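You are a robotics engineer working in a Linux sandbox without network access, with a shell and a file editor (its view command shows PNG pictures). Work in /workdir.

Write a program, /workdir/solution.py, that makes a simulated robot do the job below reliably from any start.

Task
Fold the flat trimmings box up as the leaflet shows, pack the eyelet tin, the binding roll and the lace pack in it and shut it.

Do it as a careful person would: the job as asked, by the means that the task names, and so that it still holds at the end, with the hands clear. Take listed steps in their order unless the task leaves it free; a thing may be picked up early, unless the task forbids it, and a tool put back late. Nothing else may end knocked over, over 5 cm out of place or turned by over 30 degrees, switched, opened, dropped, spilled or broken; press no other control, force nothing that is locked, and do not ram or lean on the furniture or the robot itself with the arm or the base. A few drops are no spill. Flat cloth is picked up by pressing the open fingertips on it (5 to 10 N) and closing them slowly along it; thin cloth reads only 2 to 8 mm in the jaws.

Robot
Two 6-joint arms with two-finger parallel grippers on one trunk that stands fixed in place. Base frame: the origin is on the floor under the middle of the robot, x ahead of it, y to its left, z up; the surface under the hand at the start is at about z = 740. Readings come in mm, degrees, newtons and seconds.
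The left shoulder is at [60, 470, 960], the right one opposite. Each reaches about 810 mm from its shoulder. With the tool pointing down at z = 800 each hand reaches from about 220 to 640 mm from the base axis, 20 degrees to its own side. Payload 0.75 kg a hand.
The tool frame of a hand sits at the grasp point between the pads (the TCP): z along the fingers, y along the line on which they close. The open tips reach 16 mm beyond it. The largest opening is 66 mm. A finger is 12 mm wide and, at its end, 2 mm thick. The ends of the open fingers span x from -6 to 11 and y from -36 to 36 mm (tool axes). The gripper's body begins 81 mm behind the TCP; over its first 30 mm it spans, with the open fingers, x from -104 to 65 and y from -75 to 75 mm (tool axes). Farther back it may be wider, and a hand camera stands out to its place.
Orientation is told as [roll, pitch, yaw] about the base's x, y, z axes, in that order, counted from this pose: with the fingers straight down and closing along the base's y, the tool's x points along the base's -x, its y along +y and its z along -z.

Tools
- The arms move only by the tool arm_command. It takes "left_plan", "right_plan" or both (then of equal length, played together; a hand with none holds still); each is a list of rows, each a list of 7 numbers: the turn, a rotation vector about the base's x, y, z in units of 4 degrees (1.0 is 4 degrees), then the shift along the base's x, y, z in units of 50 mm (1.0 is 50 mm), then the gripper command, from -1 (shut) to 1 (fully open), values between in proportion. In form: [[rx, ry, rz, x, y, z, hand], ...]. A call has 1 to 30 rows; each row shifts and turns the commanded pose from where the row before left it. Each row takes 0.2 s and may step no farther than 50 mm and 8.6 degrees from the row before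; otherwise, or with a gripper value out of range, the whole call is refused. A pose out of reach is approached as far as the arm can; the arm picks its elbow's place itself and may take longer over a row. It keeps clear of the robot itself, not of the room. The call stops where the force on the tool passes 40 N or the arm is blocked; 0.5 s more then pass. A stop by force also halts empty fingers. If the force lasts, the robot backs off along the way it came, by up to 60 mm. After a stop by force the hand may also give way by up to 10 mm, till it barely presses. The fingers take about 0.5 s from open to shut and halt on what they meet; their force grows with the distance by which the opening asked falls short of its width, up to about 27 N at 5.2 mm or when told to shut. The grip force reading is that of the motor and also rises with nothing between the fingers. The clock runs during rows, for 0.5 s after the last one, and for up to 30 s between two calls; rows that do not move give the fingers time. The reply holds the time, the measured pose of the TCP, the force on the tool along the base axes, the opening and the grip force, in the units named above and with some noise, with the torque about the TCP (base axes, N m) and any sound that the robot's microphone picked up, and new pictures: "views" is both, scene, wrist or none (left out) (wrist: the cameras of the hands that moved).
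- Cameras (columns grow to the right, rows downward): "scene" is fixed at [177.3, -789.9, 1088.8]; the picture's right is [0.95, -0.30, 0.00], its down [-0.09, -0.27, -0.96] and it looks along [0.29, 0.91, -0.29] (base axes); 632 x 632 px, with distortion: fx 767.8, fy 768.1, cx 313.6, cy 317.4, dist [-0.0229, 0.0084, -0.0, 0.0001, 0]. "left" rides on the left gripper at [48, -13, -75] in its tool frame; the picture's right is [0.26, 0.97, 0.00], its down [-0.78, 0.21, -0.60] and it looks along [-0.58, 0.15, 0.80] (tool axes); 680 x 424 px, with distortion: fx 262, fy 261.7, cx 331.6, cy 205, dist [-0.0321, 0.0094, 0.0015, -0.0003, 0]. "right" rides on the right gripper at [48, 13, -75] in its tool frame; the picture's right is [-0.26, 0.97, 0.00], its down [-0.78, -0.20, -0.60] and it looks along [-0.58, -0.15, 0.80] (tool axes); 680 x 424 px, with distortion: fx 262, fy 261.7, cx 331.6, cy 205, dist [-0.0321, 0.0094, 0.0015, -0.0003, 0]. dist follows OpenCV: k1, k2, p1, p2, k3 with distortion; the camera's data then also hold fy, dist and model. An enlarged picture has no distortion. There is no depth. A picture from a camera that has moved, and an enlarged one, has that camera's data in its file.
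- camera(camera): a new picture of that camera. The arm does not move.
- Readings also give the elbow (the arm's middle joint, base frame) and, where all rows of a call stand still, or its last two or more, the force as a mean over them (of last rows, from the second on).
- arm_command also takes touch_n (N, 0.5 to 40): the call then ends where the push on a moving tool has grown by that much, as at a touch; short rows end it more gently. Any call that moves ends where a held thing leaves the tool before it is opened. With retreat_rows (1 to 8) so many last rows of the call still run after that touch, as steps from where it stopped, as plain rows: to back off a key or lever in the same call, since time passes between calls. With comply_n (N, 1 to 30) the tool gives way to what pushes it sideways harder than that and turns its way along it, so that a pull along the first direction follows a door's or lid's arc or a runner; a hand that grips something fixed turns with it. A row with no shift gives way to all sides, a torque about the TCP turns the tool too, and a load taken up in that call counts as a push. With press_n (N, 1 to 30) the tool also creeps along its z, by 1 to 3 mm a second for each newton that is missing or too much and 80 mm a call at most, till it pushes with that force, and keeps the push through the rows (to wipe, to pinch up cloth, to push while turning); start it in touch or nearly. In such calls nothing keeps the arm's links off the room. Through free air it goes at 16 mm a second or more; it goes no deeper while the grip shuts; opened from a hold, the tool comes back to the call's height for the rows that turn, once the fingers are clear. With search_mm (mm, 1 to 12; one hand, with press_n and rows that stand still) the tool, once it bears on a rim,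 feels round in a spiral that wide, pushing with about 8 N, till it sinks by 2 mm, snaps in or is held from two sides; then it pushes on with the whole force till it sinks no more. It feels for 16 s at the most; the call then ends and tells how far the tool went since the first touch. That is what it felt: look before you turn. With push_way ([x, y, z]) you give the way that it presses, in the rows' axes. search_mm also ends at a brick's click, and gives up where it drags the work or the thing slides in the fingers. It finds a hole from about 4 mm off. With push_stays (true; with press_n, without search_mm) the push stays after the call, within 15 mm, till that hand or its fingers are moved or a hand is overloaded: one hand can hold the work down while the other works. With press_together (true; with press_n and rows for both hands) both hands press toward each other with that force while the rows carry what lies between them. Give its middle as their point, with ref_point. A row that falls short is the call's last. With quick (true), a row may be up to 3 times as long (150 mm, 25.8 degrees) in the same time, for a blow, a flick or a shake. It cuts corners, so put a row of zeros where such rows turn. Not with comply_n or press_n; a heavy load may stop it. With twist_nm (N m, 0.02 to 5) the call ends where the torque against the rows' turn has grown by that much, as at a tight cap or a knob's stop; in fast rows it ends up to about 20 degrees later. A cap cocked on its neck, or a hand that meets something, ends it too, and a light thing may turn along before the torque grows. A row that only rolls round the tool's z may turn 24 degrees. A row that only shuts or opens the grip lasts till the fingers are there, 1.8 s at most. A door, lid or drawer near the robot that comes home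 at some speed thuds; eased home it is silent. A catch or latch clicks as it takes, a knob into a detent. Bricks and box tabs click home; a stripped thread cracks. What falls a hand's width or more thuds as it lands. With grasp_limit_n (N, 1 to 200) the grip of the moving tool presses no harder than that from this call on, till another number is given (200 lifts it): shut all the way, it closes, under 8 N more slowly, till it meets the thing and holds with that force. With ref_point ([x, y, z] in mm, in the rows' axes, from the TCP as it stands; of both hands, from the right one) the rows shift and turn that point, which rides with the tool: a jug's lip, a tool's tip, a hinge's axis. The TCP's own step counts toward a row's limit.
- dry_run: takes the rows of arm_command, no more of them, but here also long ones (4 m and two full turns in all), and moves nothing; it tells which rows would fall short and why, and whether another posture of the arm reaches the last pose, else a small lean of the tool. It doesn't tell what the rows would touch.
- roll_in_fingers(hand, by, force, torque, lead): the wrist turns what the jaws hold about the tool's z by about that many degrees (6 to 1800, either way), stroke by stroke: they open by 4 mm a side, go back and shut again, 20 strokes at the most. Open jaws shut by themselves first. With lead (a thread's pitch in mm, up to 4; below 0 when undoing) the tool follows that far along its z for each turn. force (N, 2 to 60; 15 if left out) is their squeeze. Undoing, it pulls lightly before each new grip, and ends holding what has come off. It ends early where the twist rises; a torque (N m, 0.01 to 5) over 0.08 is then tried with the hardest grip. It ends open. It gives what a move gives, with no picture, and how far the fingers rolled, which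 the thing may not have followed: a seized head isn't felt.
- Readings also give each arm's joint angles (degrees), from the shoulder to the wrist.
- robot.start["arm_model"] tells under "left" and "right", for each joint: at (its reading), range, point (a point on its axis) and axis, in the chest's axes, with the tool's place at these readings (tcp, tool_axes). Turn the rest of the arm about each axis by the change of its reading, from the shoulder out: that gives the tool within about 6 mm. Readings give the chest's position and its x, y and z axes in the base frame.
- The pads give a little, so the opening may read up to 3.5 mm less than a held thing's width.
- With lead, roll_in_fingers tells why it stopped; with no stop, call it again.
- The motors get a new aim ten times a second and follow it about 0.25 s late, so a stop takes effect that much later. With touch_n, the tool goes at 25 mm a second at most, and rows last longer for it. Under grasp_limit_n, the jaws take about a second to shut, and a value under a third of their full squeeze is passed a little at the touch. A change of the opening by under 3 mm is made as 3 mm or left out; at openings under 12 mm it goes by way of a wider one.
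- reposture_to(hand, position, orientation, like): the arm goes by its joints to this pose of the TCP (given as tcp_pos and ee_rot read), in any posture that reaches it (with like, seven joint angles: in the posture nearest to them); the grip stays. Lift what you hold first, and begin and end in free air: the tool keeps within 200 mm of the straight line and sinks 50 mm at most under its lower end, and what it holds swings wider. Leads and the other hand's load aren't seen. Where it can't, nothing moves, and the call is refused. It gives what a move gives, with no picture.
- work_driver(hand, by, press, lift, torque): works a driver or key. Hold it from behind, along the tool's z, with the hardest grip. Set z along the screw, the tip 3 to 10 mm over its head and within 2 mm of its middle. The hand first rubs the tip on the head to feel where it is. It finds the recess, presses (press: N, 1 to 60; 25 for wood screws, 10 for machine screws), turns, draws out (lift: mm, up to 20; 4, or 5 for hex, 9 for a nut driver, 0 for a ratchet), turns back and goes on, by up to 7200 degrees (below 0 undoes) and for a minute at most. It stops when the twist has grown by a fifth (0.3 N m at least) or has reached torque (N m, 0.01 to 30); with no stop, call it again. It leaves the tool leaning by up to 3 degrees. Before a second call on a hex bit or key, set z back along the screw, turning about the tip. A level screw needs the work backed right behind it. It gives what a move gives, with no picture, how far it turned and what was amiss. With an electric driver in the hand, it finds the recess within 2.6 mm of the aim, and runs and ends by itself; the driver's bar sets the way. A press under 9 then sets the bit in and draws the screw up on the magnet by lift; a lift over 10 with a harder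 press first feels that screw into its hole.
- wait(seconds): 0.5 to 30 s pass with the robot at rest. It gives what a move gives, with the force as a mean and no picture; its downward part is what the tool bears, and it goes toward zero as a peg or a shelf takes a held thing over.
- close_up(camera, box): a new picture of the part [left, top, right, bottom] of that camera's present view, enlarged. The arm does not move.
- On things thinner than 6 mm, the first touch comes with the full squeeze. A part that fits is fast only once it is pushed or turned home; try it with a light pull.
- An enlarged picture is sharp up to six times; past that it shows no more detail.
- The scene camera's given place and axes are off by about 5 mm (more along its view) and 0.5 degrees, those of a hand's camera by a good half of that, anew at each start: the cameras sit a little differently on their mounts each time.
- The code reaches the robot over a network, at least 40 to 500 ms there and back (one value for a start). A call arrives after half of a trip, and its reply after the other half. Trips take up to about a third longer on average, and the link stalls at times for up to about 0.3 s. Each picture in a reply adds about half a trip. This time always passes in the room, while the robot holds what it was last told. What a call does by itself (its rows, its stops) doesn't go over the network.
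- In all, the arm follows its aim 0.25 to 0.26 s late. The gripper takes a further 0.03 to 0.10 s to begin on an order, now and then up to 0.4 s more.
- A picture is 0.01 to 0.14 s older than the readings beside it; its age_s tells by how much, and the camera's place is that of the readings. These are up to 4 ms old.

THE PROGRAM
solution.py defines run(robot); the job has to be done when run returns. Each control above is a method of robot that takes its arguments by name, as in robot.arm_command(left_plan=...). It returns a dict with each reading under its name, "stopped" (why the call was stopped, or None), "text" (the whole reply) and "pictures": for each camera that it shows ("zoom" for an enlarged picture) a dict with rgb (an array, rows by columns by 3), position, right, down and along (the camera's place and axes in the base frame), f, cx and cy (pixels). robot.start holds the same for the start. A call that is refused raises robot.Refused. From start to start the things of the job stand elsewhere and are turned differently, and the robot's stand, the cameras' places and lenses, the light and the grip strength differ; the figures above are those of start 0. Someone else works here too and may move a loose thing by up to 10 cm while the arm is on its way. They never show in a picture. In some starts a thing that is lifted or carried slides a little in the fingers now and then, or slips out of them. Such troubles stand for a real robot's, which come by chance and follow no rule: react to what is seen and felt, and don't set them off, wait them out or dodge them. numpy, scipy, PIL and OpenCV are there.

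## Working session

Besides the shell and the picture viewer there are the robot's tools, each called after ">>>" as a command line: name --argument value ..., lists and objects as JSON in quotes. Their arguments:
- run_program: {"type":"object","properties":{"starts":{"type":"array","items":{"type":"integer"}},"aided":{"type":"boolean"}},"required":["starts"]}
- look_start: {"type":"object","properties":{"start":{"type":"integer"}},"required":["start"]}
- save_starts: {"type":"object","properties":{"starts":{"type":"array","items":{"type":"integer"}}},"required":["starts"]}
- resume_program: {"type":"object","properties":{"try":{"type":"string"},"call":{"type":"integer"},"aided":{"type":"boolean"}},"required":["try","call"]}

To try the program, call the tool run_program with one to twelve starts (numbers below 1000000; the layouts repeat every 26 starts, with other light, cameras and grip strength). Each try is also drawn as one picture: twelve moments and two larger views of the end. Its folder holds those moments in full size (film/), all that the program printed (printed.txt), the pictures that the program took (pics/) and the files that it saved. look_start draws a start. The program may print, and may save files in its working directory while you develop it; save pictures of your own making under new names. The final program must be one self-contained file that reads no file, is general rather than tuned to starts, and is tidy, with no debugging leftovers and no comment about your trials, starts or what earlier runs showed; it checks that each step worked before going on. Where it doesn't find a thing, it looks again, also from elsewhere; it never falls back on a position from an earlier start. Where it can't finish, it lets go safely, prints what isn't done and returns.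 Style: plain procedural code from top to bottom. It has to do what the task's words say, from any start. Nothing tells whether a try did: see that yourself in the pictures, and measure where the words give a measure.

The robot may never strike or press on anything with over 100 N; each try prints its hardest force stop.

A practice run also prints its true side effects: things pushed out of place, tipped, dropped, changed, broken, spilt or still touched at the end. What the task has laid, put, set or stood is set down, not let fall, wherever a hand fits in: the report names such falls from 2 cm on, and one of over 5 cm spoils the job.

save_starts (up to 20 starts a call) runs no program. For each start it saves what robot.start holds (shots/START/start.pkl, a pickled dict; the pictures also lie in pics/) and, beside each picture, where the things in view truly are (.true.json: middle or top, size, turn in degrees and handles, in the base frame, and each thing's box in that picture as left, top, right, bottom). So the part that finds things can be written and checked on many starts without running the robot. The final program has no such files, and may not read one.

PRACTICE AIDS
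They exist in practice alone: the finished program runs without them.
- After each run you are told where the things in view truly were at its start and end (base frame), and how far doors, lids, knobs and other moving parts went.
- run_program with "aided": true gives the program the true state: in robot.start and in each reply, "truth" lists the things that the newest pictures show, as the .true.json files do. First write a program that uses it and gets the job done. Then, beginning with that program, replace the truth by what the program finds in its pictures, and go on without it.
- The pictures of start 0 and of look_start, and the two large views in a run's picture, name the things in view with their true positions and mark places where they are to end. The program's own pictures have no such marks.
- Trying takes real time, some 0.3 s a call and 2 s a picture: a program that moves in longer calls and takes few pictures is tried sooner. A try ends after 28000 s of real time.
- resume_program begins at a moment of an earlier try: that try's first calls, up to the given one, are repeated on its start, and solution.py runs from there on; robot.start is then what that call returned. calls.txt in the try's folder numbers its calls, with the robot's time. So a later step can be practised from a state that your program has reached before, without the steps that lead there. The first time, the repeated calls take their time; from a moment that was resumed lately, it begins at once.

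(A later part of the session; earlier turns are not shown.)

```bash
cd /workdir && sed -n 1480,1625p solution.py; echo ......; sed -n 1825,1950p solution.py; python3 - <<'E'
import ast,re
src=open('solution.py').read(); t=ast.parse(src)
names=[n.name for n in t.body if isinstance(n,(ast.FunctionDef,ast.ClassDef))]+[x.id for n in t.body if isinstance(n,ast.Assign) for tg in n.targets for x in ast.walk(tg) if isinstance(x,ast.Name)]
print('unused:',[n for n in names if len(re.findall(r'\b'+n+r'\b',src))<2])
print('dups:',{n for n in names if names.count(n)>1})
for f in ast.walk(t):
    if isinstance(f,ast.FunctionDef):
        st={x.id for x in ast.walk(f) if isinstance(x,ast.Name) and isinstance(x.ctx,ast.Store)}|{a.arg for a in f.args.args}
        ld={x.id for x in ast.walk(f) if isinstance(x,ast.Name) and isinstance(x.ctx,ast.Load)}
        if st-ld-{'_'}: print(f.name, st-ld-{'_'})
print(max(map(len,src.split('\n'))))
E
```

```text
    move(h, *[(*by_flap(back, *option), None, ZERO) for back in (40, 27)], step=12)
    p, R = by_flap(27, *option)
    move(h, fingers(40), STAY, (p - 45 * R[:, 2],), step=12)
    S.est = folded(S.est, {"back wall": 20})
    park(h)
    lift_off(OTHER[h])


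def push_back_wall():
    """Pushes the back wall upright from behind: by the lid's far end or, where the lid is creased, close to its root."""
    h, e, now = lid_hand(), way(0, 1), (angle("back wall"), angle("lid"))

    def behind(back, lid, inset, s, along, flip):
        return lid_point(back, lid, 128.1, 1.5) - inset * swing(e, max(67, back + lid)), grip(e, 45, way(s, 0), along, flip)

    if now[1] < 13:
        rows = [(back, min(now[1] + (back - now[0]) / 2, 10), np.interp(back, [20, 60, 90], [26, 18, 10]))
                for back in (*np.linspace(now[0], 92, 6), 92, 92, 80, 65, 50)]
    else:
        rows = [(*now, 26), (now[0] + 6, 64 - now[0], 26), (now[0] + 8, 64 - now[0], 108), (50, 35, 108), (70, 35, 108),
                (92, 30, 108), (92, 30, 108), (70, 30, 108), (35, 30, 108)]
    if S.packed:
        hold_front_wall(OTHER[h])
    else:
        hold(OTHER[h], 0, -30, force=22)
    option = choose(sideways_options((0, 10, 20, 25)), lambda *x: room_along(h, [behind(*row, *x) for row in rows[:-3]]), 6)
    path = [behind(*row, *option) for row in rows]
    travel(h, path[0][0] + 35 * e, path[0][1], 0)
    move(h, *path[:-3], step=8)
    move(h, *path[-3:], (path[-1][0] + 35 * e,), step=12)
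    S.est = folded(S.est, {"back wall": 42})
    park(h)
    lift_off(OTHER[h])


# Angles of back wall and lid; how far along the lid the upper finger bears; lean; opening. The back wall has to stand
# before the lid comes over, or the wings land on the ears: a lid that is creased already is pushed close to its root.
LID_SWING = [(70, 6, 100, 45, 55), (85, 10, 70, 45, 65), (90, 18, 50, 45, 65), (90, 35, 50, 44, 65), (90, 48, 55, 43, 65), (90, 55, 60, 43, 65)]
CREASED_LID_SWING = [(70, 56, 19, 45, 36), (88, 60, 19, 45, 36), (90, 58, 38, 44, 48), LID_SWING[-1]]


def hold_front_wall(h):
    R, = choose([(grip(way(-1, 0), lean, way(0, -1), along, flip),) for along in (50, 45) for lean in (0, 10, 20) for flip in (1, -1)],
                lambda R: room(h, at(0, -60, 50), R))
    p = at(0, -60, 46 + corner_rise(R))
    travel(h, p + 15 * UP, R, 0)
    settle(h)
    move(h, (p,), pushing(-15 * UP), step=5)


def shut_lid():
    """Brings the lid over with one hand, then tucks the flap in and presses the lid down with the other."""
    h, front, e = lid_hand(), front_hand(), way(0, 1)

    def round_corner(back, lid, r, lean, gap, s, along, flip):
        R, total = grip(e, lean, way(s, 0), along, flip), back + lid
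        c = (lid_point(back, lid, 128.1, 1.5) - (128.1 - r) * swing(e, max(67, total)) + 6 * sin(along) * max(-cos(total), 0) * UP
             + 2 * np.clip((135 - total) / 45, 0, 1) * swing(e, total - 90))
        return between(c, R, -e, gap), R, gap

    now = angle("back wall"), angle("lid")
    first, table = ((105, 45, 25), LID_SWING) if now[1] < 25 else ((20, 45, 36), CREASED_LID_SWING)
    rows = [(*now, *first), *[row for row in table if row[0] > min(now[0] + 3, 87)]]
    hold_front_wall(front)
    option = choose([(1, 20, -1)] + sideways_options((0, 10, 20, 25)), lambda *x: room_along(h, [round_corner(*row, *x) for row in rows]), 6)
    p, R, gap = round_corner(*rows[0], *option)
    travel(h, p + (90 - first[0] / 2) * e, R, gap, height=880)
    move(h, (p,), step=8)
    for k in range(1, len(rows)):
        move(h, *[round_corner(*keyframe(rows, x), *option) for x in (k - 0.5, k)], step=8)
        settle(h, 1)
    move(h, pushing(-2 * UP))
    move(front, (pose(front)[0], None, None, ZERO), (pose(front)[0] + way(0, -50, 30),), step=8)
    S.est = folded(S.est, {"back wall": 90, "lid": 55})
    travel(front, *aimed(front, at(0, -20, 60), 170, 45, 280, 0), 66, height=860)
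    if not fit_views([close_view(camera, box_points(), 25) for camera in (front, "scene")], ("lid", "flap")) or angle("lid") < 40:
        raise Trouble("the lid has not come over")
    tuck_flap(front)
    move(h, (S.goal[h][0] + way(0, 40, 40), None, None, ZERO), step=8)
    leave_lid(front)


def leave_lid(h):
    call("wait", seconds=3)
    move(h, pushing(ZERO), (pose(h)[0] + 50 * UP,), step=4)
    S.est = folded(S.est, {"back wall": 87, "lid": 93, "flap": 87})


def press_lid():
    """Presses a lid whose flap is tucked in down flush with the walls."""
    h = front_hand()
    p, R = holding_pose(h, at(0, -38, 42))
    travel(h, p + 45 * UP, R, 0)
    for z in (16, 8, 0):
        take_lid_down(h, p + z * UP)
    settle(h)
    call("wait", seconds=10)
    leave_lid(h)


def take_lid_down(h, p, *rest):
    move(h, (p, *rest), step=4)
    if pose(h)[0][2] > p[2] + 8:
        raise Trouble("the lid doesn't go down")


def tuck_flap(h):
    """Cups the lid's front edge: the lower finger swings the flap in, the upper one takes the lid down and stays on it.

    The finger aims at angles well past the upright, as the lid and the whole box give way to it. It lets the flap go
    only when that reaches well down behind the wall, or it would spring out onto the wall's top."""
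    e, t, back, first, along = way(0, 1), way(-1, 0), angle("back wall"), angle("lid"), 20
    R = grip(-e, 45, t, along)

    def cupped(lid, flap, r, gap):
        total = back + lid + flap
        return between(lid_point(back, lid, 128.1) + r * swing(e, total) + 2.5 * swing(e, total - 90), R, -e, gap), R, swing(e, total + 90)

    p, _, n = cupped(first, angle("flap"), 27, 37)
    travel(h, p - 27 * n, R, 37, height=850)
    move(h, (p - 10 * n,), step=6)
    settle(h)
    push = crank(h, lambda flap: cupped(first, flap, 27, 37), [*np.arange(angle("flap"), 117, 12), 122], 0.4, 0.028, 6)
    for lid, lean in [*[(lid, 45) for lid in np.linspace(first, 167 - back, 6)[1:]], (170 - back, 35)]:
        R = grip(-e, lean, t, along)
        take_lid_down(h, cupped(lid, 131, 22, 26)[0], R, 26, 0.9 * push * e - 1.5 * UP)
    c = finger(h, e)
    for lean, gap in ((24, 32), (10, 39), (-3, 50)):
        R = grip(-e, lean, t, along)
        move(h, (between(c, R, e, gap), R, gap, -2 * UP), swivel=4)
    for z in (54, 46.5):
        take_lid_down(h, between(np.r_[c[:2], TABLE + z], R, e, gap))
    settle(h)


# ---------------------------------------------------------------- moving the things

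def outline_of(name, place):
    """Spheres (x, y, z, radius) that hold a thing at a place (x, y, turn)."""
    spread = np.linspace(-1, 1, 5) * (PACK_LENGTH - WIDTH[PACK] + 8) / 2 if name == PACK else [0]
    return np.array([(*(place[:2] + s * rz(place[2])[:2, 0]), TABLE + 8, WIDTH[name] / 2 + (name == PACK)) for s in spread])


def others_than(name):
    return np.concatenate([outline_of(other, S.things[other]) for other in S.things if other != name] + [[[0, 0, 0, 0]]])

......
    skews = [0] if name == PACK else [90, 70, -70, 55, -55, 40, -40]
    closings = [across_pack() + skew + side for skew in skews for side in (0, 180)]
    if plan_grasp(name, slot(name), closings)[0] < -1.5 and not is_inside(S.things[name]):
        put_aside(name, box_points())
    bring(name, slot(name), closings)


# ---------------------------------------------------------------- the job

def go_home(h):
    command_joints(h, joints_for(h, home(h), reaching(h, home(h))))


def draw_back(h):
    """Takes a hand up and home by plain commands, wherever it has got to."""
    step = (15 * UP + 5 * unit((shoulder(h) - pose(h)[0]) * [1, 1, 0])) / 50
    for _ in range(5):
        if pose(h)[0][2] < TABLE + 140:
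            call("arm_command", views="none", **{h + "_plan": [[0, 0, 0, *map(float, step), S.gap[h] / 33 - 1]] * 4})
    go_home(h)


def let_go():
    """After trouble: sets down what is held, opens the fingers a little and draws both hands back."""
    def attempt(*steps):
        for step in steps:
            with contextlib.suppress(Trouble):
                return step()

    def set_down(h):
        p, R = pose(h)
        move(h, (p, R, None, ZERO), (np.r_[p[:2], TABLE + 4 + CARD * is_inside(p) + corner_rise(R)],), step=5)

    def back_off(h):
        p, R = pose(h)
        move(h, (p, R, None, ZERO), fingers(S.gap[h]), STAY, (p - 30 * R[:, 2] + 25 * UP,), step=8, grasp_limit_n=200)
        park(h)

    h, S.held = S.held, None
    if h and opening(h) > 15:
        attempt(lambda: set_down(h), lambda: set_down(h))
    for h in sorted(set(HANDS) - S.idle | S.lost, key=lambda h: (norm(S.goal[h][2]), h)):
        S.gap[h] = min(66, opening(h) + 10) if opening(h) > 1 else 0
        attempt(lambda: back_off(h), lambda: back_off(h), lambda: draw_back(h), lambda: draw_back(h))


def repeat(what, done, step, look, tries=4):
    """Does a step and looks at the outcome, again and again till it is done."""
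    for _ in range(tries):
        if done():
            return
        try:
            step()
        except Trouble as trouble:
            print(f"{what}: {trouble}")
            let_go()
        look()
    if not done():
        raise Trouble(f"could not {what}")


def move_box(index, slack=1):
    """Brings the box to one of its stations, having cleared the table for this and the later ones."""
    place = stations()[index]
    if lies_at(place, slack):
        return
    flat = angle("far side") < 60
    if angle("back wall") < 30 and not S.packed:
        note_things(overview())
        area = work_area(index)
        for name in WIDTH:
            repeat(f"put the {name} aside", lambda: apart(outline_of(name, S.things[name]), area) > (35 if flat else 20),
                   lambda: put_aside(name, area), see)
    slide = drag_blank if flat else slide_by_wall
    repeat("move the box", lambda: lies_at(place), lambda: slide(place), see, tries=8)


def fold_up(name, station, least, top, asides, hands, spots):
    """Folds a panel up from the table till it stays at the least angle; the first of the hands bends it over."""
    tops = [top]

    def step():
        move_box(station, slack=1.5)
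        if angle(name) < 10:
            start_crease(name, asides[0], hands)
        else:
            if angle(name) > least - 20:
                tops.append(min(tops[-1] + 8, 170))
            bend_over(name, asides[1], hands[0], spots, tops[-1])

    repeat(f"fold the {name} up", lambda: angle(name) > least, step, lambda: see(*beyond(name)), tries=8)


def fold_sides():
    fold_up("far side", FOR_FAR, 80, 147, (25, 17), [lid_hand()], [(-10, -45, 90), (-30, -45, 90)])
    fold_up("near side", FOR_NEAR, 80, 147, (-48, -34), [front_hand()], [(10, 25, 90), (10, 25, 0), (30, 45, 90)])


def fold_ears(least=80):
    """Folds the ears in; those at the back to the least angle, as one that sticks out would bar the back wall's way."""
    def step():
        move_box(STATION[s], slack=1.5)
        fold_ear(s, end)

    for s in (NEAR, FAR):
        back, front = WHICH[s] + "back ear", WHICH[s] + "front ear"
        for end, name, enough in ((1, back, least), (-1, front, 74), (1, back, least)):
            repeat(f"fold the {name} in", lambda: angle(name) > enough, step, lambda: see(*sorted({name, back})), tries=5)


def lock_front():
    def step():
        if angle("front wall") < 20:
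            fold_ears(77)
        move_box(FOR_FAR, slack=2)
        bend = angle("wall top") + angle("inner wall")
        if angle("front wall") > 35:
            roll_front()
        elif bend > 42:
            raise_front()
        elif bend > 7:
            crease_wall_top()
        else:
            start_wall_top()

    guesses = [dict(zip(FRONT, angles)) for angles in
unused: []
dups: set()
190
```

>>> run_program --starts '[112,130,133,142,143,144,145,150,155,148,154,149]' --aided false

```text
start 112: the program ran to its end; ended at 1716 s after 784 calls; force stops 0; side effects: none; picture: runs/113_start112/film.png
truly, at the start (base frame, mm): flat trimmings box middle [448.0, 152.0, 741.0], turned -176.0 degrees; eyelet tin middle [513.0, 417.0, 748.0], turned 45.0 degrees; flat trimmings box inside top [448.0, 151.0, 743.0], turned -176.0 degrees; binding roll middle [417.0, 370.0, 748.0], turned 169.0 degrees; lace pack middle [659.0, -201.0, 748.0], turned 55.0 degrees; flat trimmings box inner wall middle [438.0, 292.0, 741.0], turned to 0.0 degrees (shut 90.0, open 0.0); flat trimmings box wall top middle [440.0, 268.0, 741.0], turned to -0.0 degrees (shut 90.0, open 0.0); flat trimmings box right front ear middle [329.0, 237.0, 741.0], turned to -0.0 degrees (shut 90.0, open 0.0); flat trimmings box front wall middle [441.0, 243.0, 741.0], turned to -0.0 degrees (shut 90.0, open 0.0); flat trimmings box right lid wing middle [358.0, -33.0, 741.0], turned to 0.0 degrees (shut 90.0, open 0.0); flat trimmings box right back ear middle [342.0, 55.0, 741.0], turned to 0.0 degrees (shut 90.0, open 0.0); flat trimmings box right side middle [335.0, 144.0, 741.0], turned to 0.0 degrees (shut 90.0, open 0.0); flat trimmings box left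 front ear middle [554.0, 253.0, 741.0], turned to -0.0 degrees (shut 90.0, open 0.0); flat trimmings box lid middle [460.0, -23.0, 741.0], turned to -0.0 degrees (shut 90.0, open 0.0); flat trimmings box back wall middle [454.0, 62.0, 741.0], turned to -0.0 degrees (shut 90.0, open 0.0); flat trimmings box lid flap middle [466.0, -104.0, 741.0], turned to 0.0 degrees (shut 90.0, open 0.0)
truly, at the end (base frame, mm): flat trimmings box middle [424.0, 31.0, 741.0], turned 149.0 degrees; eyelet tin middle [477.0, 21.0, 751.0], turned 14.0 degrees; flat trimmings box inside top [423.0, 30.0, 743.0], turned 149.0 degrees; binding roll middle [394.0, 70.0, 751.0], turned 170.0 degrees; lace pack middle [418.0, 21.0, 751.0], turned 58.0 degrees; flat trimmings box right front ear middle [403.0, 121.0, 763.0], turned to 89.5 degrees (shut 90.0, open 0.0); flat trimmings box wall top middle [458.0, 87.0, 785.0], turned to 88.2 degrees (shut 90.0, open 0.0); flat trimmings box left back ear middle [446.0, -60.0, 762.0], turned to 89.4 degrees (shut 90.0, open 0.0); flat trimmings box front wall middle [460.0, 90.0, 763.0], turned to 89.3 degrees (shut 90.0, open 0.0); flat trimmings box back wall middle [387.0, -29.0, 763.0], turned to 87.2 degrees (shut 90.0, open 0.0); flat trimmings box inner wall middle [456.0, 84.0, 764.0], turned to 90.8 degrees (shut 90.0, open 0.0); flat trimmings box right side middle [345.0, 79.0, 763.0], turned to 89.9 degrees (shut 90.0, open 0.0); flat trimmings box right lid wing middle [349.0, 71.0, 767.0], turned to 99.1 degrees (shut 90.0, open 0.0); flat trimmings box left lid wing middle [494.0, -17.0, 767.0], turned to 97.4 degrees (shut 90.0, open 0.0); flat trimmings box lid middle [420.0, 25.0, 783.0], turned to 94.2 degrees (shut 90.0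, open 0.0); flat trimmings box left side middle [501.0, -16.0, 763.0], turned to 91.5 degrees (shut 90.0, open 0.0)
truly, parts that move: flat trimmings box inner wall turns from 90 (shut) to 0 (open) degrees: 0 at the start, -7.2 to 108.9 on the way, 90.8 at the end; flat trimmings box wall top turns from 90 (shut) to 0 (open) degrees: -0 at the start, -0 to 117.9 on the way, 88.2 at the end; flat trimmings box right front ear turns from 90 (shut) to 0 (open) degrees: -0 at the start, -31.3 to 152 on the way, 89.5 at the end; flat trimmings box front wall turns from 90 (shut) to 0 (open) degrees: -0 at the start, -0.2 to 91 on the way, 89.3 at the end; flat trimmings box right lid wing turns from 90 (shut) to 0 (open) degrees: 0 at the start, 0 to 170.2 on the way, 99.1 at the end; flat trimmings box right back ear turns from 90 (shut) to 0 (open) degrees: 0 at the start, -31.3 to 150.7 on the way, 89.3 at the end; flat trimmings box right side turns from 90 (shut) to 0 (open) degrees: 0 at the start, 0 to 147.4 on the way, 89.9 at the end; flat trimmings box left front ear turns from 90 (shut) to 0 (open) degrees: -0 at the start, -72.5 to 150.6 on the way, 89.6 at the end
The box is folded, packed and shut.

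start 130: the program ran to its end; ended at 1656 s after 813 calls; force stops 0; side effects: none; picture: runs/113_start130/film.png
truly, at the start (base frame, mm): flat trimmings box middle [456.0, 21.0, 741.0], turned 35.0 degrees; eyelet tin middle [456.0, 381.0, 748.0], turned -119.0 degrees; flat trimmings box inside top [455.0, 23.0, 743.0], turned 35.0 degrees; binding roll middle [567.0, 344.0, 748.0], turned -175.0 degrees; lace pack middle [427.0, -292.0, 748.0], turned 143.0 degrees; flat trimmings box left front ear middle [416.0, -119.0, 741.0], turned to -0.0 degrees (shut 90.0, open 0.0); flat trimmings box left side middle [363.0, -43.0, 741.0], turned to 0.0 degrees (shut 90.0, open 0.0); flat trimmings box front wall middle [507.0, -53.0, 741.0], turned to -0.0 degrees (shut 90.0, open 0.0); flat trimmings box wall top middle [522.0, -74.0, 741.0], turned to -0.0 degrees (shut 90.0, open 0.0); flat trimmings box inner wall middle [535.0, -94.0, 741.0], turned to 0.0 degrees (shut 90.0, open 0.0); flat trimmings box right lid wing middle [439.0, 227.0, 741.0], turned to 0.0 degrees (shut 90.0, open 0.0); flat trimmings box left back ear middle [312.0, 31.0, 741.0], turned to 0.0 degrees (shut 90.0, open 0.0); flat trimmings box lid middle [356.0, 166.0, 741.0], turned to -0.0 degrees (shut 90.0, open 0.0); flat trimmings box lid flap middle [310.0, 233.0, 741.0], turned to 0.0 degrees (shut 90.0, open 0.0); flat trimmings box right back ear middle [498.0, 160.0, 741.0], turned to 0.0 degrees (shut 90.0, open 0.0); flat trimmings box back wall middle [404.0, 96.0, 741.0], turned to -0.0 degrees (shut 90.0, open 0.0)
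truly, at the end (base frame, mm): flat trimmings box middle [426.0, -37.0, 741.0], turned 31.0 degrees; flat trimmings box inside top [425.0, -36.0, 743.0], turned 31.0 degrees; binding roll middle [383.0, -33.0, 751.0], turned -160.0 degrees; flat trimmings box left front ear middle [403.0, -127.0, 763.0], turned to 89.5 degrees (shut 90.0, open 0.0); flat trimmings box wall top middle [459.0, -94.0, 785.0], turned to 85.9 degrees (shut 90.0, open 0.0); flat trimmings box front wall middle [461.0, -97.0, 763.0], turned to 89.3 degrees (shut 90.0, open 0.0); flat trimmings box inner wall middle [457.0, -91.0, 764.0], turned to 93.2 degrees (shut 90.0, open 0.0); flat trimmings box back wall middle [390.0, 23.0, 763.0], turned to 87.3 degrees (shut 90.0, open 0.0); flat trimmings box lid flap middle [455.0, -87.0, 761.0], turned to 84.1 degrees (shut 90.0, open 0.0); flat trimmings box left side middle [347.0, -84.0, 763.0], turned to 89.7 degrees (shut 90.0, open 0.0); flat trimmings box left lid wing middle [350.0, -76.0, 765.0], turned to 97.4 degrees (shut 90.0, open 0.0); flat trimmings box lid middle [422.0, -31.0, 781.0], turned to 95.5 degrees (shut 90.0, open 0.0); flat trimmings box right lid wing middle [497.0, 10.0, 765.0], turned to 94.5 degrees (shut 90.0, open 0.0); flat trimmings box right side middle [504.0, 9.0, 763.0], turned to 90.4 degrees (shut 90.0, open 0.0); leaflet middle [724.0, 20.0, 873.0], turned -85.0 degrees
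truly, parts that move: flat trimmings box left front ear turns from 90 (shut) to 0 (open) degrees: -0 at the start, -28 to 150.6 on the way, 89.5 at the end; flat trimmings box left side turns from 90 (shut) to 0 (open) degrees: 0 at the start, 0 to 146.6 on the way, 89.7 at the end; flat trimmings box front wall turns from 90 (shut) to 0 (open) degrees: -0 at the start, -0.2 to 90.8 on the way, 89.3 at the end; flat trimmings box wall top turns from 90 (shut) to 0 (open) degrees: -0 at the start, -0 to 104 on the way, 85.9 at the end; flat trimmings box inner wall turns from 90 (shut) to 0 (open) degrees: 0 at the start, -1.8 to 109.5 on the way, 93.2 at the end; flat trimmings box right lid wing turns from 90 (shut) to 0 (open) degrees: 0 at the start, 0 to 161.2 on the way, 94.5 at the end; flat trimmings box left back ear turns from 90 (shut) to 0 (open) degrees: 0 at the start, -28 to 145.3 on the way, 89.4 at the end; flat trimmings box lid turns from 90 (shut) to 0 (open) degrees: -0 at the start, -0.6 to 95.5 on the way, 95.5 at the end
The box is folded, packed and shut.

start 133: the program ran to its end; ended at 1392 s after 745 calls; force stops 0; side effects: none; picture: runs/113_start133/film.png
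truly, at the start (base frame, mm): flat trimmings box middle [426.0, -73.0, 741.0], turned 7.0 degrees; eyelet tin middle [518.0, 302.0, 748.0], turned -46.0 degrees; flat trimmings box inside top [426.0, -71.0, 743.0], turned 7.0 degrees; binding roll middle [367.0, 329.0, 748.0], turned -154.0 degrees; lace pack middle [424.0, -354.0, 748.0], turned -29.0 degrees; flat trimmings box lid flap middle [396.0, 183.0, 741.0], turned to 0.0 degrees (shut 90.0, open 0.0); flat trimmings box lid middle [405.0, 102.0, 741.0], turned to 0.0 degrees (shut 90.0, open 0.0); flat trimmings box left lid wing middle [303.0, 93.0, 741.0], turned to 0.0 degrees (shut 90.0, open 0.0); flat trimmings box right lid wing middle [507.0, 117.0, 741.0], turned to 0.0 degrees (shut 90.0, open 0.0); flat trimmings box left side middle [314.0, -86.0, 741.0], turned to 0.0 degrees (shut 90.0, open 0.0); flat trimmings box left front ear middle [325.0, -178.0, 741.0], turned to -0.0 degrees (shut 90.0, open 0.0); flat trimmings box back wall middle [416.0, 17.0, 741.0], turned to -0.0 degrees (shut 90.0, open 0.0); flat trimmings box left back ear middle [304.0, 3.0, 741.0], turned to 0.0 degrees (shut 90.0, open 0.0); flat trimmings box right back ear middle [528.0, 30.0, 741.0], turned to 0.0 degrees (shut 90.0, open 0.0); flat trimmings box front wall middle [437.0, -163.0, 741.0], turned to -0.0 degrees (shut 90.0, open 0.0); flat trimmings box wall top middle [440.0, -188.0, 741.0], turned to -0.0 degrees (shut 90.0, open 0.0)
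truly, at the end (base frame, mm): flat trimmings box middle [431.0, -38.0, 741.0], turned 32.0 degrees; flat trimmings box inside top [430.0, -37.0, 743.0], turned 32.0 degrees; binding roll middle [391.0, -40.0, 751.0], turned -53.0 degrees; flat trimmings box left front ear middle [412.0, -129.0, 763.0], turned to 89.5 degrees (shut 90.0, open 0.0); flat trimmings box wall top middle [467.0, -94.0, 785.0], turned to 87.5 degrees (shut 90.0, open 0.0); flat trimmings box right back ear middle [453.0, 53.0, 763.0], turned to 89.3 degrees (shut 90.0, open 0.0); flat trimmings box front wall middle [468.0, -97.0, 763.0], turned to 89.3 degrees (shut 90.0, open 0.0); flat trimmings box inner wall middle [465.0, -91.0, 764.0], turned to 91.5 degrees (shut 90.0, open 0.0); flat trimmings box left side middle [354.0, -87.0, 763.0], turned to 89.6 degrees (shut 90.0, open 0.0); flat trimmings box back wall middle [394.0, 21.0, 763.0], turned to 87.3 degrees (shut 90.0, open 0.0); flat trimmings box lid flap middle [462.0, -87.0, 761.0], turned to 84.2 degrees (shut 90.0, open 0.0); flat trimmings box left lid wing middle [356.0, -80.0, 765.0], turned to 94.7 degrees (shut 90.0, open 0.0); flat trimmings box lid middle [428.0, -32.0, 782.0], turned to 95.3 degrees (shut 90.0, open 0.0); flat trimmings box right lid wing middle [501.0, 12.0, 765.0], turned to 95.6 degrees (shut 90.0, open 0.0); flat trimmings box right side middle [509.0, 11.0, 763.0], turned to 89.7 degrees (shut 90.0, open 0.0); leaflet middle [728.0, 85.0, 873.0], turned -80.0 degrees
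truly, parts that move: flat trimmings box lid flap turns from 90 (shut) to 0 (open) degrees: 0 at the start, 0 to 123.9 on the way, 84.2 at the end; flat trimmings box lid turns from 90 (shut) to 0 (open) degrees: 0 at the start, -0.4 to 95.3 on the way, 95.3 at the end; flat trimmings box left lid wing turns from 90 (shut) to 0 (open) degrees: 0 at the start, 0 to 165.4 on the way, 94.7 at the end; flat trimmings box right lid wing turns from 90 (shut) to 0 (open) degrees: 0 at the start, 0 to 166.1 on the way, 95.6 at the end; flat trimmings box left side turns from 90 (shut) to 0 (open) degrees: 0 at the start, 0 to 148.1 on the way, 89.6 at the end; flat trimmings box left front ear turns from 90 (shut) to 0 (open) degrees: -0 at the start, -34.4 to 149 on the way, 89.5 at the end; flat trimmings box back wall turns from 90 (shut) to 0 (open) degrees: -0 at the start, -0.4 to 90.6 on the way, 87.3 at the end; flat trimmings box left back ear turns from 90 (shut) to 0 (open) degrees: 0 at the start, -34.4 to 145.6 on the way, 89.5 at the end
The box is folded, packed and shut.

start 142: the program ran to its end; ended at 1877 s after 919 calls; force stops 0; side effects: none; picture: runs/113_start142/film.png
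truly, at the start (base frame, mm): flat trimmings box middle [473.0, -41.0, 741.0], turned 16.0 degrees; eyelet tin middle [585.0, 226.0, 748.0], turned 68.0 degrees; flat trimmings box inside top [472.0, -40.0, 743.0], turned 16.0 degrees; binding roll middle [534.0, 325.0, 748.0], turned -151.0 degrees; lace pack middle [640.0, -329.0, 748.0], turned 112.0 degrees; flat trimmings box lid flap middle [404.0, 207.0, 741.0], turned to 0.0 degrees (shut 90.0, open 0.0); flat trimmings box lid middle [426.0, 129.0, 741.0], turned to 0.0 degrees (shut 90.0, open 0.0); flat trimmings box left lid wing middle [326.0, 104.0, 741.0], turned to 0.0 degrees (shut 90.0, open 0.0); flat trimmings box left front ear middle [389.0, -161.0, 741.0], turned to -0.0 degrees (shut 90.0, open 0.0); flat trimmings box left side middle [364.0, -71.0, 741.0], turned to 0.0 degrees (shut 90.0, open 0.0); flat trimmings box right lid wing middle [524.0, 159.0, 741.0], turned to 0.0 degrees (shut 90.0, open 0.0); flat trimmings box back wall middle [448.0, 46.0, 741.0], turned to -0.0 degrees (shut 90.0, open 0.0); flat trimmings box left back ear middle [340.0, 16.0, 741.0], turned to 0.0 degrees (shut 90.0, open 0.0); flat trimmings box front wall middle [497.0, -129.0, 741.0], turned to -0.0 degrees (shut 90.0, open 0.0); flat trimmings box wall top middle [504.0, -153.0, 741.0], turned to -0.0 degrees (shut 90.0, open 0.0); flat trimmings box right back ear middle [557.0, 76.0, 741.0], turned to 0.0 degrees (shut 90.0, open 0.0)
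truly, at the end (base frame, mm): flat trimmings box middle [427.0, -29.0, 741.0], turned 30.0 degrees; flat trimmings box inside top [426.0, -27.0, 743.0], turned 30.0 degrees; binding roll middle [385.0, -23.0, 751.0], turned -17.0 degrees; lace pack middle [441.0, -49.0, 751.0], turned -150.0 degrees; flat trimmings box left front ear middle [404.0, -118.0, 763.0], turned to 89.5 degrees (shut 90.0, open 0.0); flat trimmings box wall top middle [460.0, -86.0, 785.0], turned to 87.7 degrees (shut 90.0, open 0.0); flat trimmings box right back ear middle [452.0, 62.0, 763.0], turned to 89.3 degrees (shut 90.0, open 0.0); flat trimmings box front wall middle [462.0, -88.0, 763.0], turned to 89.3 degrees (shut 90.0, open 0.0); flat trimmings box back wall middle [392.0, 32.0, 763.0], turned to 87.1 degrees (shut 90.0, open 0.0); flat trimmings box lid flap middle [456.0, -78.0, 766.0], turned to 86.1 degrees (shut 90.0, open 0.0); flat trimmings box inner wall middle [458.0, -82.0, 764.0], turned to 91.3 degrees (shut 90.0, open 0.0); flat trimmings box left lid wing middle [351.0, -68.0, 768.0], turned to 94.5 degrees (shut 90.0, open 0.0); flat trimmings box left side middle [348.0, -75.0, 763.0], turned to 89.4 degrees (shut 90.0, open 0.0); flat trimmings box right lid wing middle [498.0, 18.0, 768.0], turned to 96.3 degrees (shut 90.0, open 0.0); flat trimmings box lid middle [423.0, -22.0, 784.0], turned to 93.4 degrees (shut 90.0, open 0.0); flat trimmings box right side middle [506.0, 18.0, 763.0], turned to 90.1 degrees (shut 90.0, open 0.0)
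truly, parts that move: flat trimmings box lid flap turns from 90 (shut) to 0 (open) degrees: 0 at the start, 0 to 134.6 on the way, 86.1 at the end; flat trimmings box lid turns from 90 (shut) to 0 (open) degrees: 0 at the start, -0.3 to 93.4 on the way, 93.4 at the end; flat trimmings box left lid wing turns from 90 (shut) to 0 (open) degrees: 0 at the start, 0 to 163.4 on the way, 94.5 at the end; flat trimmings box left front ear turns from 90 (shut) to 0 (open) degrees: -0 at the start, -28.2 to 151.8 on the way, 89.5 at the end; flat trimmings box left side turns from 90 (shut) to 0 (open) degrees: 0 at the start, 0 to 146.7 on the way, 89.4 at the end; flat trimmings box right lid wing turns from 90 (shut) to 0 (open) degrees: 0 at the start, 0 to 166 on the way, 96.3 at the end; flat trimmings box back wall turns from 90 (shut) to 0 (open) degrees: -0 at the start, -0.4 to 90.6 on the way, 87.1 at the end; flat trimmings box left back ear turns from 90 (shut) to 0 (open) degrees: 0 at the start, -28.2 to 149.6 on the way, 89.3 at the end
The box is folded, packed and shut.

start 143: the program ran to its end; ended at 1652 s after 855 calls; force stops 0; side effects: none; picture: runs/113_start143/film.png
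truly, at the start (base frame, mm): flat trimmings box middle [369.0, -16.0, 741.0], turned -34.0 degrees; eyelet tin middle [531.0, 287.0, 748.0], turned 35.0 degrees; flat trimmings box inside top [370.0, -14.0, 743.0], turned -34.0 degrees; binding roll middle [290.0, 377.0, 748.0], turned -54.0 degrees; lace pack middle [440.0, -303.0, 748.0], turned 158.0 degrees; flat trimmings box front wall middle [318.0, -91.0, 741.0], turned to -0.0 degrees (shut 90.0, open 0.0); flat trimmings box wall top middle [304.0, -112.0, 741.0], turned to -0.0 degrees (shut 90.0, open 0.0); flat trimmings box inner wall middle [291.0, -132.0, 741.0], turned to 0.0 degrees (shut 90.0, open 0.0); flat trimmings box right front ear middle [411.0, -156.0, 741.0], turned to -0.0 degrees (shut 90.0, open 0.0); flat trimmings box right side middle [463.0, -79.0, 741.0], turned to 0.0 degrees (shut 90.0, open 0.0); flat trimmings box left front ear middle [223.0, -30.0, 741.0], turned to -0.0 degrees (shut 90.0, open 0.0); flat trimmings box left side middle [275.0, 48.0, 741.0], turned to 0.0 degrees (shut 90.0, open 0.0); flat trimmings box back wall middle [419.0, 60.0, 741.0], turned to -0.0 degrees (shut 90.0, open 0.0); flat trimmings box right back ear middle [513.0, -4.0, 741.0], turned to 0.0 degrees (shut 90.0, open 0.0); flat trimmings box left back ear middle [325.0, 122.0, 741.0], turned to 0.0 degrees (shut 90.0, open 0.0); flat trimmings box left lid wing middle [383.0, 191.0, 741.0], turned to 0.0 degrees (shut 90.0, open 0.0)
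truly, at the end (base frame, mm): flat trimmings box middle [420.0, -34.0, 741.0], turned 31.0 degrees; flat trimmings box inside top [419.0, -32.0, 743.0], turned 31.0 degrees; binding roll middle [377.0, -31.0, 751.0], turned -96.0 degrees; flat trimmings box wall top middle [454.0, -91.0, 785.0], turned to 87.0 degrees (shut 90.0, open 0.0); flat trimmings box right back ear middle [443.0, 56.0, 762.0], turned to 90.6 degrees (shut 90.0, open 0.0); flat trimmings box lid flap middle [449.0, -83.0, 769.0], turned to 87.0 degrees (shut 90.0, open 0.0); flat trimmings box front wall middle [455.0, -93.0, 763.0], turned to 89.3 degrees (shut 90.0, open 0.0); flat trimmings box inner wall middle [452.0, -87.0, 764.0], turned to 92.0 degrees (shut 90.0, open 0.0); flat trimmings box back wall middle [384.0, 26.0, 763.0], turned to 87.1 degrees (shut 90.0, open 0.0); flat trimmings box left lid wing middle [345.0, -74.0, 769.0], turned to 98.2 degrees (shut 90.0, open 0.0); flat trimmings box left side middle [341.0, -81.0, 763.0], turned to 90.2 degrees (shut 90.0, open 0.0); flat trimmings box lid middle [416.0, -28.0, 785.0], turned to 92.3 degrees (shut 90.0, open 0.0); flat trimmings box right lid wing middle [491.0, 14.0, 769.0], turned to 96.0 degrees (shut 90.0, open 0.0); flat trimmings box right side middle [498.0, 13.0, 763.0], turned to 91.5 degrees (shut 90.0, open 0.0); leaflet middle [771.0, 129.0, 873.0], turned -93.0 degrees
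truly, parts that move: flat trimmings box front wall turns from 90 (shut) to 0 (open) degrees: -0 at the start, -0.2 to 91 on the way, 89.3 at the end; flat trimmings box wall top turns from 90 (shut) to 0 (open) degrees: -0 at the start, -0 to 115.4 on the way, 87 at the end; flat trimmings box inner wall turns from 90 (shut) to 0 (open) degrees: 0 at the start, -4.8 to 109.5 on the way, 92 at the end; flat trimmings box right front ear turns from 90 (shut) to 0 (open) degrees: -0 at the start, -70.8 to 148.8 on the way, 89.6 at the end; flat trimmings box right side turns from 90 (shut) to 0 (open) degrees: 0 at the start, 0 to 158.4 on the way, 91.5 at the end; flat trimmings box left front ear turns from 90 (shut) to 0 (open) degrees: -0 at the start, -29 to 152.2 on the way, 89.5 at the end; flat trimmings box left side turns from 90 (shut) to 0 (open) degrees: 0 at the start, 0 to 146.9 on the way, 90.2 at the end; flat trimmings box back wall turns from 90 (shut) to 0 (open) degrees: -0 at the start, -0.4 to 90.7 on the way, 87.1 at the end
The box is folded, packed and shut.

start 144: the program ran to its end; ended at 1668 s after 876 calls; force stops 0; side effects: none; picture: runs/113_start144/film.png
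truly, at the start (base frame, mm): flat trimmings box middle [480.0, -144.0, 741.0], turned 19.0 degrees; eyelet tin middle [595.0, 287.0, 748.0], turned -75.0 degrees; flat trimmings box inside top [479.0, -143.0, 743.0], turned 19.0 degrees; binding roll middle [502.0, 170.0, 748.0], turned -160.0 degrees; lace pack middle [572.0, -345.0, 748.0], turned -153.0 degrees; flat trimmings box lid flap middle [396.0, 99.0, 741.0], turned to 0.0 degrees (shut 90.0, open 0.0); flat trimmings box left lid wing middle [324.0, -9.0, 741.0], turned to 0.0 degrees (shut 90.0, open 0.0); flat trimmings box lid middle [422.0, 22.0, 741.0], turned to 0.0 degrees (shut 90.0, open 0.0); flat trimmings box right lid wing middle [519.0, 58.0, 741.0], turned to 0.0 degrees (shut 90.0, open 0.0); flat trimmings box back wall middle [450.0, -59.0, 741.0], turned to -0.0 degrees (shut 90.0, open 0.0); flat trimmings box left back ear middle [344.0, -96.0, 741.0], turned to 0.0 degrees (shut 90.0, open 0.0); flat trimmings box left side middle [373.0, -181.0, 741.0], turned to 0.0 degrees (shut 90.0, open 0.0); flat trimmings box left front ear middle [403.0, -269.0, 741.0], turned to -0.0 degrees (shut 90.0, open 0.0); flat trimmings box right back ear middle [557.0, -22.0, 741.0], turned to 0.0 degrees (shut 90.0, open 0.0); flat trimmings box front wall middle [509.0, -230.0, 741.0], turned to -0.0 degrees (shut 90.0, open 0.0); flat trimmings box wall top middle [517.0, -254.0, 741.0], turned to -0.0 degrees (shut 90.0, open 0.0)
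truly, at the end (base frame, mm): flat trimmings box middle [423.0, -33.0, 741.0], turned 31.0 degrees; flat trimmings box inside top [422.0, -32.0, 743.0], turned 31.0 degrees; binding roll middle [385.0, -34.0, 751.0], turned -58.0 degrees; flat trimmings box left front ear middle [401.0, -123.0, 763.0], turned to 89.5 degrees (shut 90.0, open 0.0); flat trimmings box right back ear middle [447.0, 58.0, 763.0], turned to 89.3 degrees (shut 90.0, open 0.0); flat trimmings box wall top middle [457.0, -90.0, 785.0], turned to 89.4 degrees (shut 90.0, open 0.0); flat trimmings box back wall middle [387.0, 27.0, 763.0], turned to 87.1 degrees (shut 90.0, open 0.0); flat trimmings box front wall middle [458.0, -93.0, 763.0], turned to 89.3 degrees (shut 90.0, open 0.0); flat trimmings box lid flap middle [452.0, -83.0, 766.0], turned to 86.1 degrees (shut 90.0, open 0.0); flat trimmings box inner wall middle [455.0, -87.0, 763.0], turned to 89.7 degrees (shut 90.0, open 0.0); flat trimmings box left lid wing middle [348.0, -72.0, 768.0], turned to 99.6 degrees (shut 90.0, open 0.0); flat trimmings box left side middle [344.0, -80.0, 763.0], turned to 89.5 degrees (shut 90.0, open 0.0); flat trimmings box lid middle [419.0, -27.0, 784.0], turned to 93.4 degrees (shut 90.0, open 0.0); flat trimmings box right lid wing middle [494.0, 15.0, 768.0], turned to 94.1 degrees (shut 90.0, open 0.0); flat trimmings box right side middle [502.0, 14.0, 763.0], turned to 89.6 degrees (shut 90.0, open 0.0)
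truly, parts that move: flat trimmings box lid flap turns from 90 (shut) to 0 (open) degrees: 0 at the start, 0 to 133.7 on the way, 86.1 at the end; flat trimmings box left lid wing turns from 90 (shut) to 0 (open) degrees: 0 at the start, 0 to 172 on the way, 99.6 at the end; flat trimmings box lid turns from 90 (shut) to 0 (open) degrees: 0 at the start, -0.2 to 93.4 on the way, 93.4 at the end; flat trimmings box right lid wing turns from 90 (shut) to 0 (open) degrees: 0 at the start, 0 to 162.5 on the way, 94.1 at the end; flat trimmings box back wall turns from 90 (shut) to 0 (open) degrees: -0 at the start, -0.3 to 90.7 on the way, 87.1 at the end; flat trimmings box left back ear turns from 90 (shut) to 0 (open) degrees: 0 at the start, -39.6 to 140.4 on the way, 89.3 at the end; flat trimmings box left side turns from 90 (shut) to 0 (open) degrees: 0 at the start, 0 to 149.4 on the way, 89.5 at the end; flat trimmings box left front ear turns from 90 (shut) to 0 (open) degrees: -0 at the start, -39.7 to 151 on the way, 89.5 at the end
The box is folded, packed and shut.

start 145: the program ran to its end; ended at 1625 s after 844 calls; force stops 0; side effects: none; picture: runs/113_start145/film.png
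truly, at the start (base frame, mm): flat trimmings box middle [474.0, -16.0, 741.0], turned -10.0 degrees; eyelet tin middle [379.0, 342.0, 748.0], turned -113.0 degrees; flat trimmings box inside top [475.0, -15.0, 743.0], turned -10.0 degrees; binding roll middle [629.0, 287.0, 748.0], turned 77.0 degrees; lace pack middle [426.0, -299.0, 748.0], turned 54.0 degrees; flat trimmings box left lid wing middle [402.0, 177.0, 741.0], turned to 0.0 degrees (shut 90.0, open 0.0); flat trimmings box left back ear middle [378.0, 91.0, 741.0], turned to 0.0 degrees (shut 90.0, open 0.0); flat trimmings box lid middle [504.0, 158.0, 741.0], turned to 0.0 degrees (shut 90.0, open 0.0); flat trimmings box lid flap middle [517.0, 238.0, 741.0], turned to 0.0 degrees (shut 90.0, open 0.0); flat trimmings box left front ear middle [348.0, -89.0, 741.0], turned to -0.0 degrees (shut 90.0, open 0.0); flat trimmings box left side middle [363.0, 2.0, 741.0], turned to 0.0 degrees (shut 90.0, open 0.0); flat trimmings box back wall middle [489.0, 73.0, 741.0], turned to -0.0 degrees (shut 90.0, open 0.0); flat trimmings box front wall middle [459.0, -106.0, 741.0], turned to -0.0 degrees (shut 90.0, open 0.0); flat trimmings box wall top middle [455.0, -130.0, 741.0], turned to -0.0 degrees (shut 90.0, open 0.0); flat trimmings box inner wall middle [451.0, -154.0, 741.0], turned to 0.0 degrees (shut 90.0, open 0.0); flat trimmings box right lid wing middle [606.0, 143.0, 741.0], turned to 0.0 degrees (shut 90.0, open 0.0)
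truly, at the end (base frame, mm): flat trimmings box middle [418.0, -42.0, 741.0], turned 31.0 degrees; flat trimmings box inside top [418.0, -40.0, 743.0], turned 31.0 degrees; binding roll middle [376.0, -37.0, 751.0], turned 76.0 degrees; flat trimmings box left front ear middle [397.0, -131.0, 763.0], turned to 89.5 degrees (shut 90.0, open 0.0); flat trimmings box wall top middle [452.0, -98.0, 785.0], turned to 89.0 degrees (shut 90.0, open 0.0); flat trimmings box back wall middle [382.0, 18.0, 763.0], turned to 87.2 degrees (shut 90.0, open 0.0); flat trimmings box front wall middle [454.0, -101.0, 763.0], turned to 89.3 degrees (shut 90.0, open 0.0); flat trimmings box lid flap middle [448.0, -91.0, 764.0], turned to 85.1 degrees (shut 90.0, open 0.0); flat trimmings box left side middle [340.0, -89.0, 763.0], turned to 89.6 degrees (shut 90.0, open 0.0); flat trimmings box left lid wing middle [343.0, -81.0, 767.0], turned to 98.0 degrees (shut 90.0, open 0.0); flat trimmings box right lid wing middle [489.0, 7.0, 767.0], turned to 94.5 degrees (shut 90.0, open 0.0); flat trimmings box lid middle [415.0, -36.0, 783.0], turned to 94.4 degrees (shut 90.0, open 0.0); flat trimmings box right side middle [497.0, 6.0, 763.0], turned to 89.6 degrees (shut 90.0, open 0.0)
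truly, parts that move: flat trimmings box left lid wing turns from 90 (shut) to 0 (open) degrees: 0 at the start, 0 to 170.4 on the way, 98 at the end; flat trimmings box left back ear turns from 90 (shut) to 0 (open) degrees: 0 at the start, -32.6 to 150.6 on the way, 89.3 at the end; flat trimmings box lid turns from 90 (shut) to 0 (open) degrees: 0 at the start, -0.3 to 94.4 on the way, 94.4 at the end; flat trimmings box lid flap turns from 90 (shut) to 0 (open) degrees: 0 at the start, 0 to 126.1 on the way, 85.1 at the end; flat trimmings box left front ear turns from 90 (shut) to 0 (open) degrees: -0 at the start, -32.6 to 151.4 on the way, 89.5 at the end; flat trimmings box left side turns from 90 (shut) to 0 (open) degrees: 0 at the start, 0 to 147.7 on the way, 89.6 at the end; flat trimmings box back wall turns from 90 (shut) to 0 (open) degrees: -0 at the start, -0.5 to 90.6 on the way, 87.2 at the end; flat trimmings box front wall turns from 90 (shut) to 0 (open) degrees: -0 at the start, -0.2 to 90.6 on the way, 89.3 at the end
The box is folded, packed and shut.

start 150: the program ran to its end; ended at 1822 s after 826 calls; force stops 0; side effects: none; picture: runs/113_start150/film.png
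truly, at the start (base frame, mm): flat trimmings box middle [387.0, 22.0, 741.0], turned -12.0 degrees; eyelet tin middle [448.0, 374.0, 748.0], turned -36.0 degrees; flat trimmings box inside top [388.0, 24.0, 743.0], turned -12.0 degrees; binding roll middle [702.0, 296.0, 748.0], turned -104.0 degrees; lace pack middle [515.0, -290.0, 748.0], turned 124.0 degrees; flat trimmings box left lid wing middle [324.0, 219.0, 741.0], turned to 0.0 degrees (shut 90.0, open 0.0); flat trimmings box left front ear middle [257.0, -45.0, 741.0], turned to -0.0 degrees (shut 90.0, open 0.0); flat trimmings box lid middle [425.0, 194.0, 741.0], turned to 0.0 degrees (shut 90.0, open 0.0); flat trimmings box front wall middle [368.0, -67.0, 741.0], turned to -0.0 degrees (shut 90.0, open 0.0); flat trimmings box wall top middle [363.0, -91.0, 741.0], turned to -0.0 degrees (shut 90.0, open 0.0); flat trimmings box left back ear middle [296.0, 134.0, 741.0], turned to 0.0 degrees (shut 90.0, open 0.0); flat trimmings box left side middle [277.0, 46.0, 741.0], turned to 0.0 degrees (shut 90.0, open 0.0); flat trimmings box inner wall middle [358.0, -115.0, 741.0], turned to 0.0 degrees (shut 90.0, open 0.0); flat trimmings box lid flap middle [442.0, 274.0, 741.0], turned to 0.0 degrees (shut 90.0, open 0.0); flat trimmings box back wall middle [406.0, 111.0, 741.0], turned to -0.0 degrees (shut 90.0, open 0.0); flat trimmings box right lid wing middle [526.0, 175.0, 741.0], turned to 0.0 degrees (shut 90.0, open 0.0)
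truly, at the end (base frame, mm): flat trimmings box middle [420.0, -35.0, 741.0], turned 32.0 degrees; flat trimmings box inside top [419.0, -34.0, 743.0], turned 32.0 degrees; binding roll middle [381.0, -34.0, 751.0], turned -154.0 degrees; flat trimmings box left front ear middle [401.0, -125.0, 763.0], turned to 89.5 degrees (shut 90.0, open 0.0); flat trimmings box wall top middle [455.0, -91.0, 785.0], turned to 86.2 degrees (shut 90.0, open 0.0); flat trimmings box back wall middle [382.0, 24.0, 763.0], turned to 87.2 degrees (shut 90.0, open 0.0); flat trimmings box front wall middle [457.0, -94.0, 763.0], turned to 89.3 degrees (shut 90.0, open 0.0); flat trimmings box inner wall middle [453.0, -88.0, 764.0], turned to 92.8 degrees (shut 90.0, open 0.0); flat trimmings box lid flap middle [451.0, -84.0, 763.0], turned to 85.0 degrees (shut 90.0, open 0.0); flat trimmings box left side middle [342.0, -84.0, 763.0], turned to 89.5 degrees (shut 90.0, open 0.0); flat trimmings box left lid wing middle [345.0, -77.0, 766.0], turned to 93.2 degrees (shut 90.0, open 0.0); flat trimmings box lid middle [416.0, -29.0, 782.0], turned to 94.5 degrees (shut 90.0, open 0.0); flat trimmings box right side middle [497.0, 14.0, 763.0], turned to 89.5 degrees (shut 90.0, open 0.0); leaflet middle [719.0, -84.0, 873.0], turned -70.0 degrees
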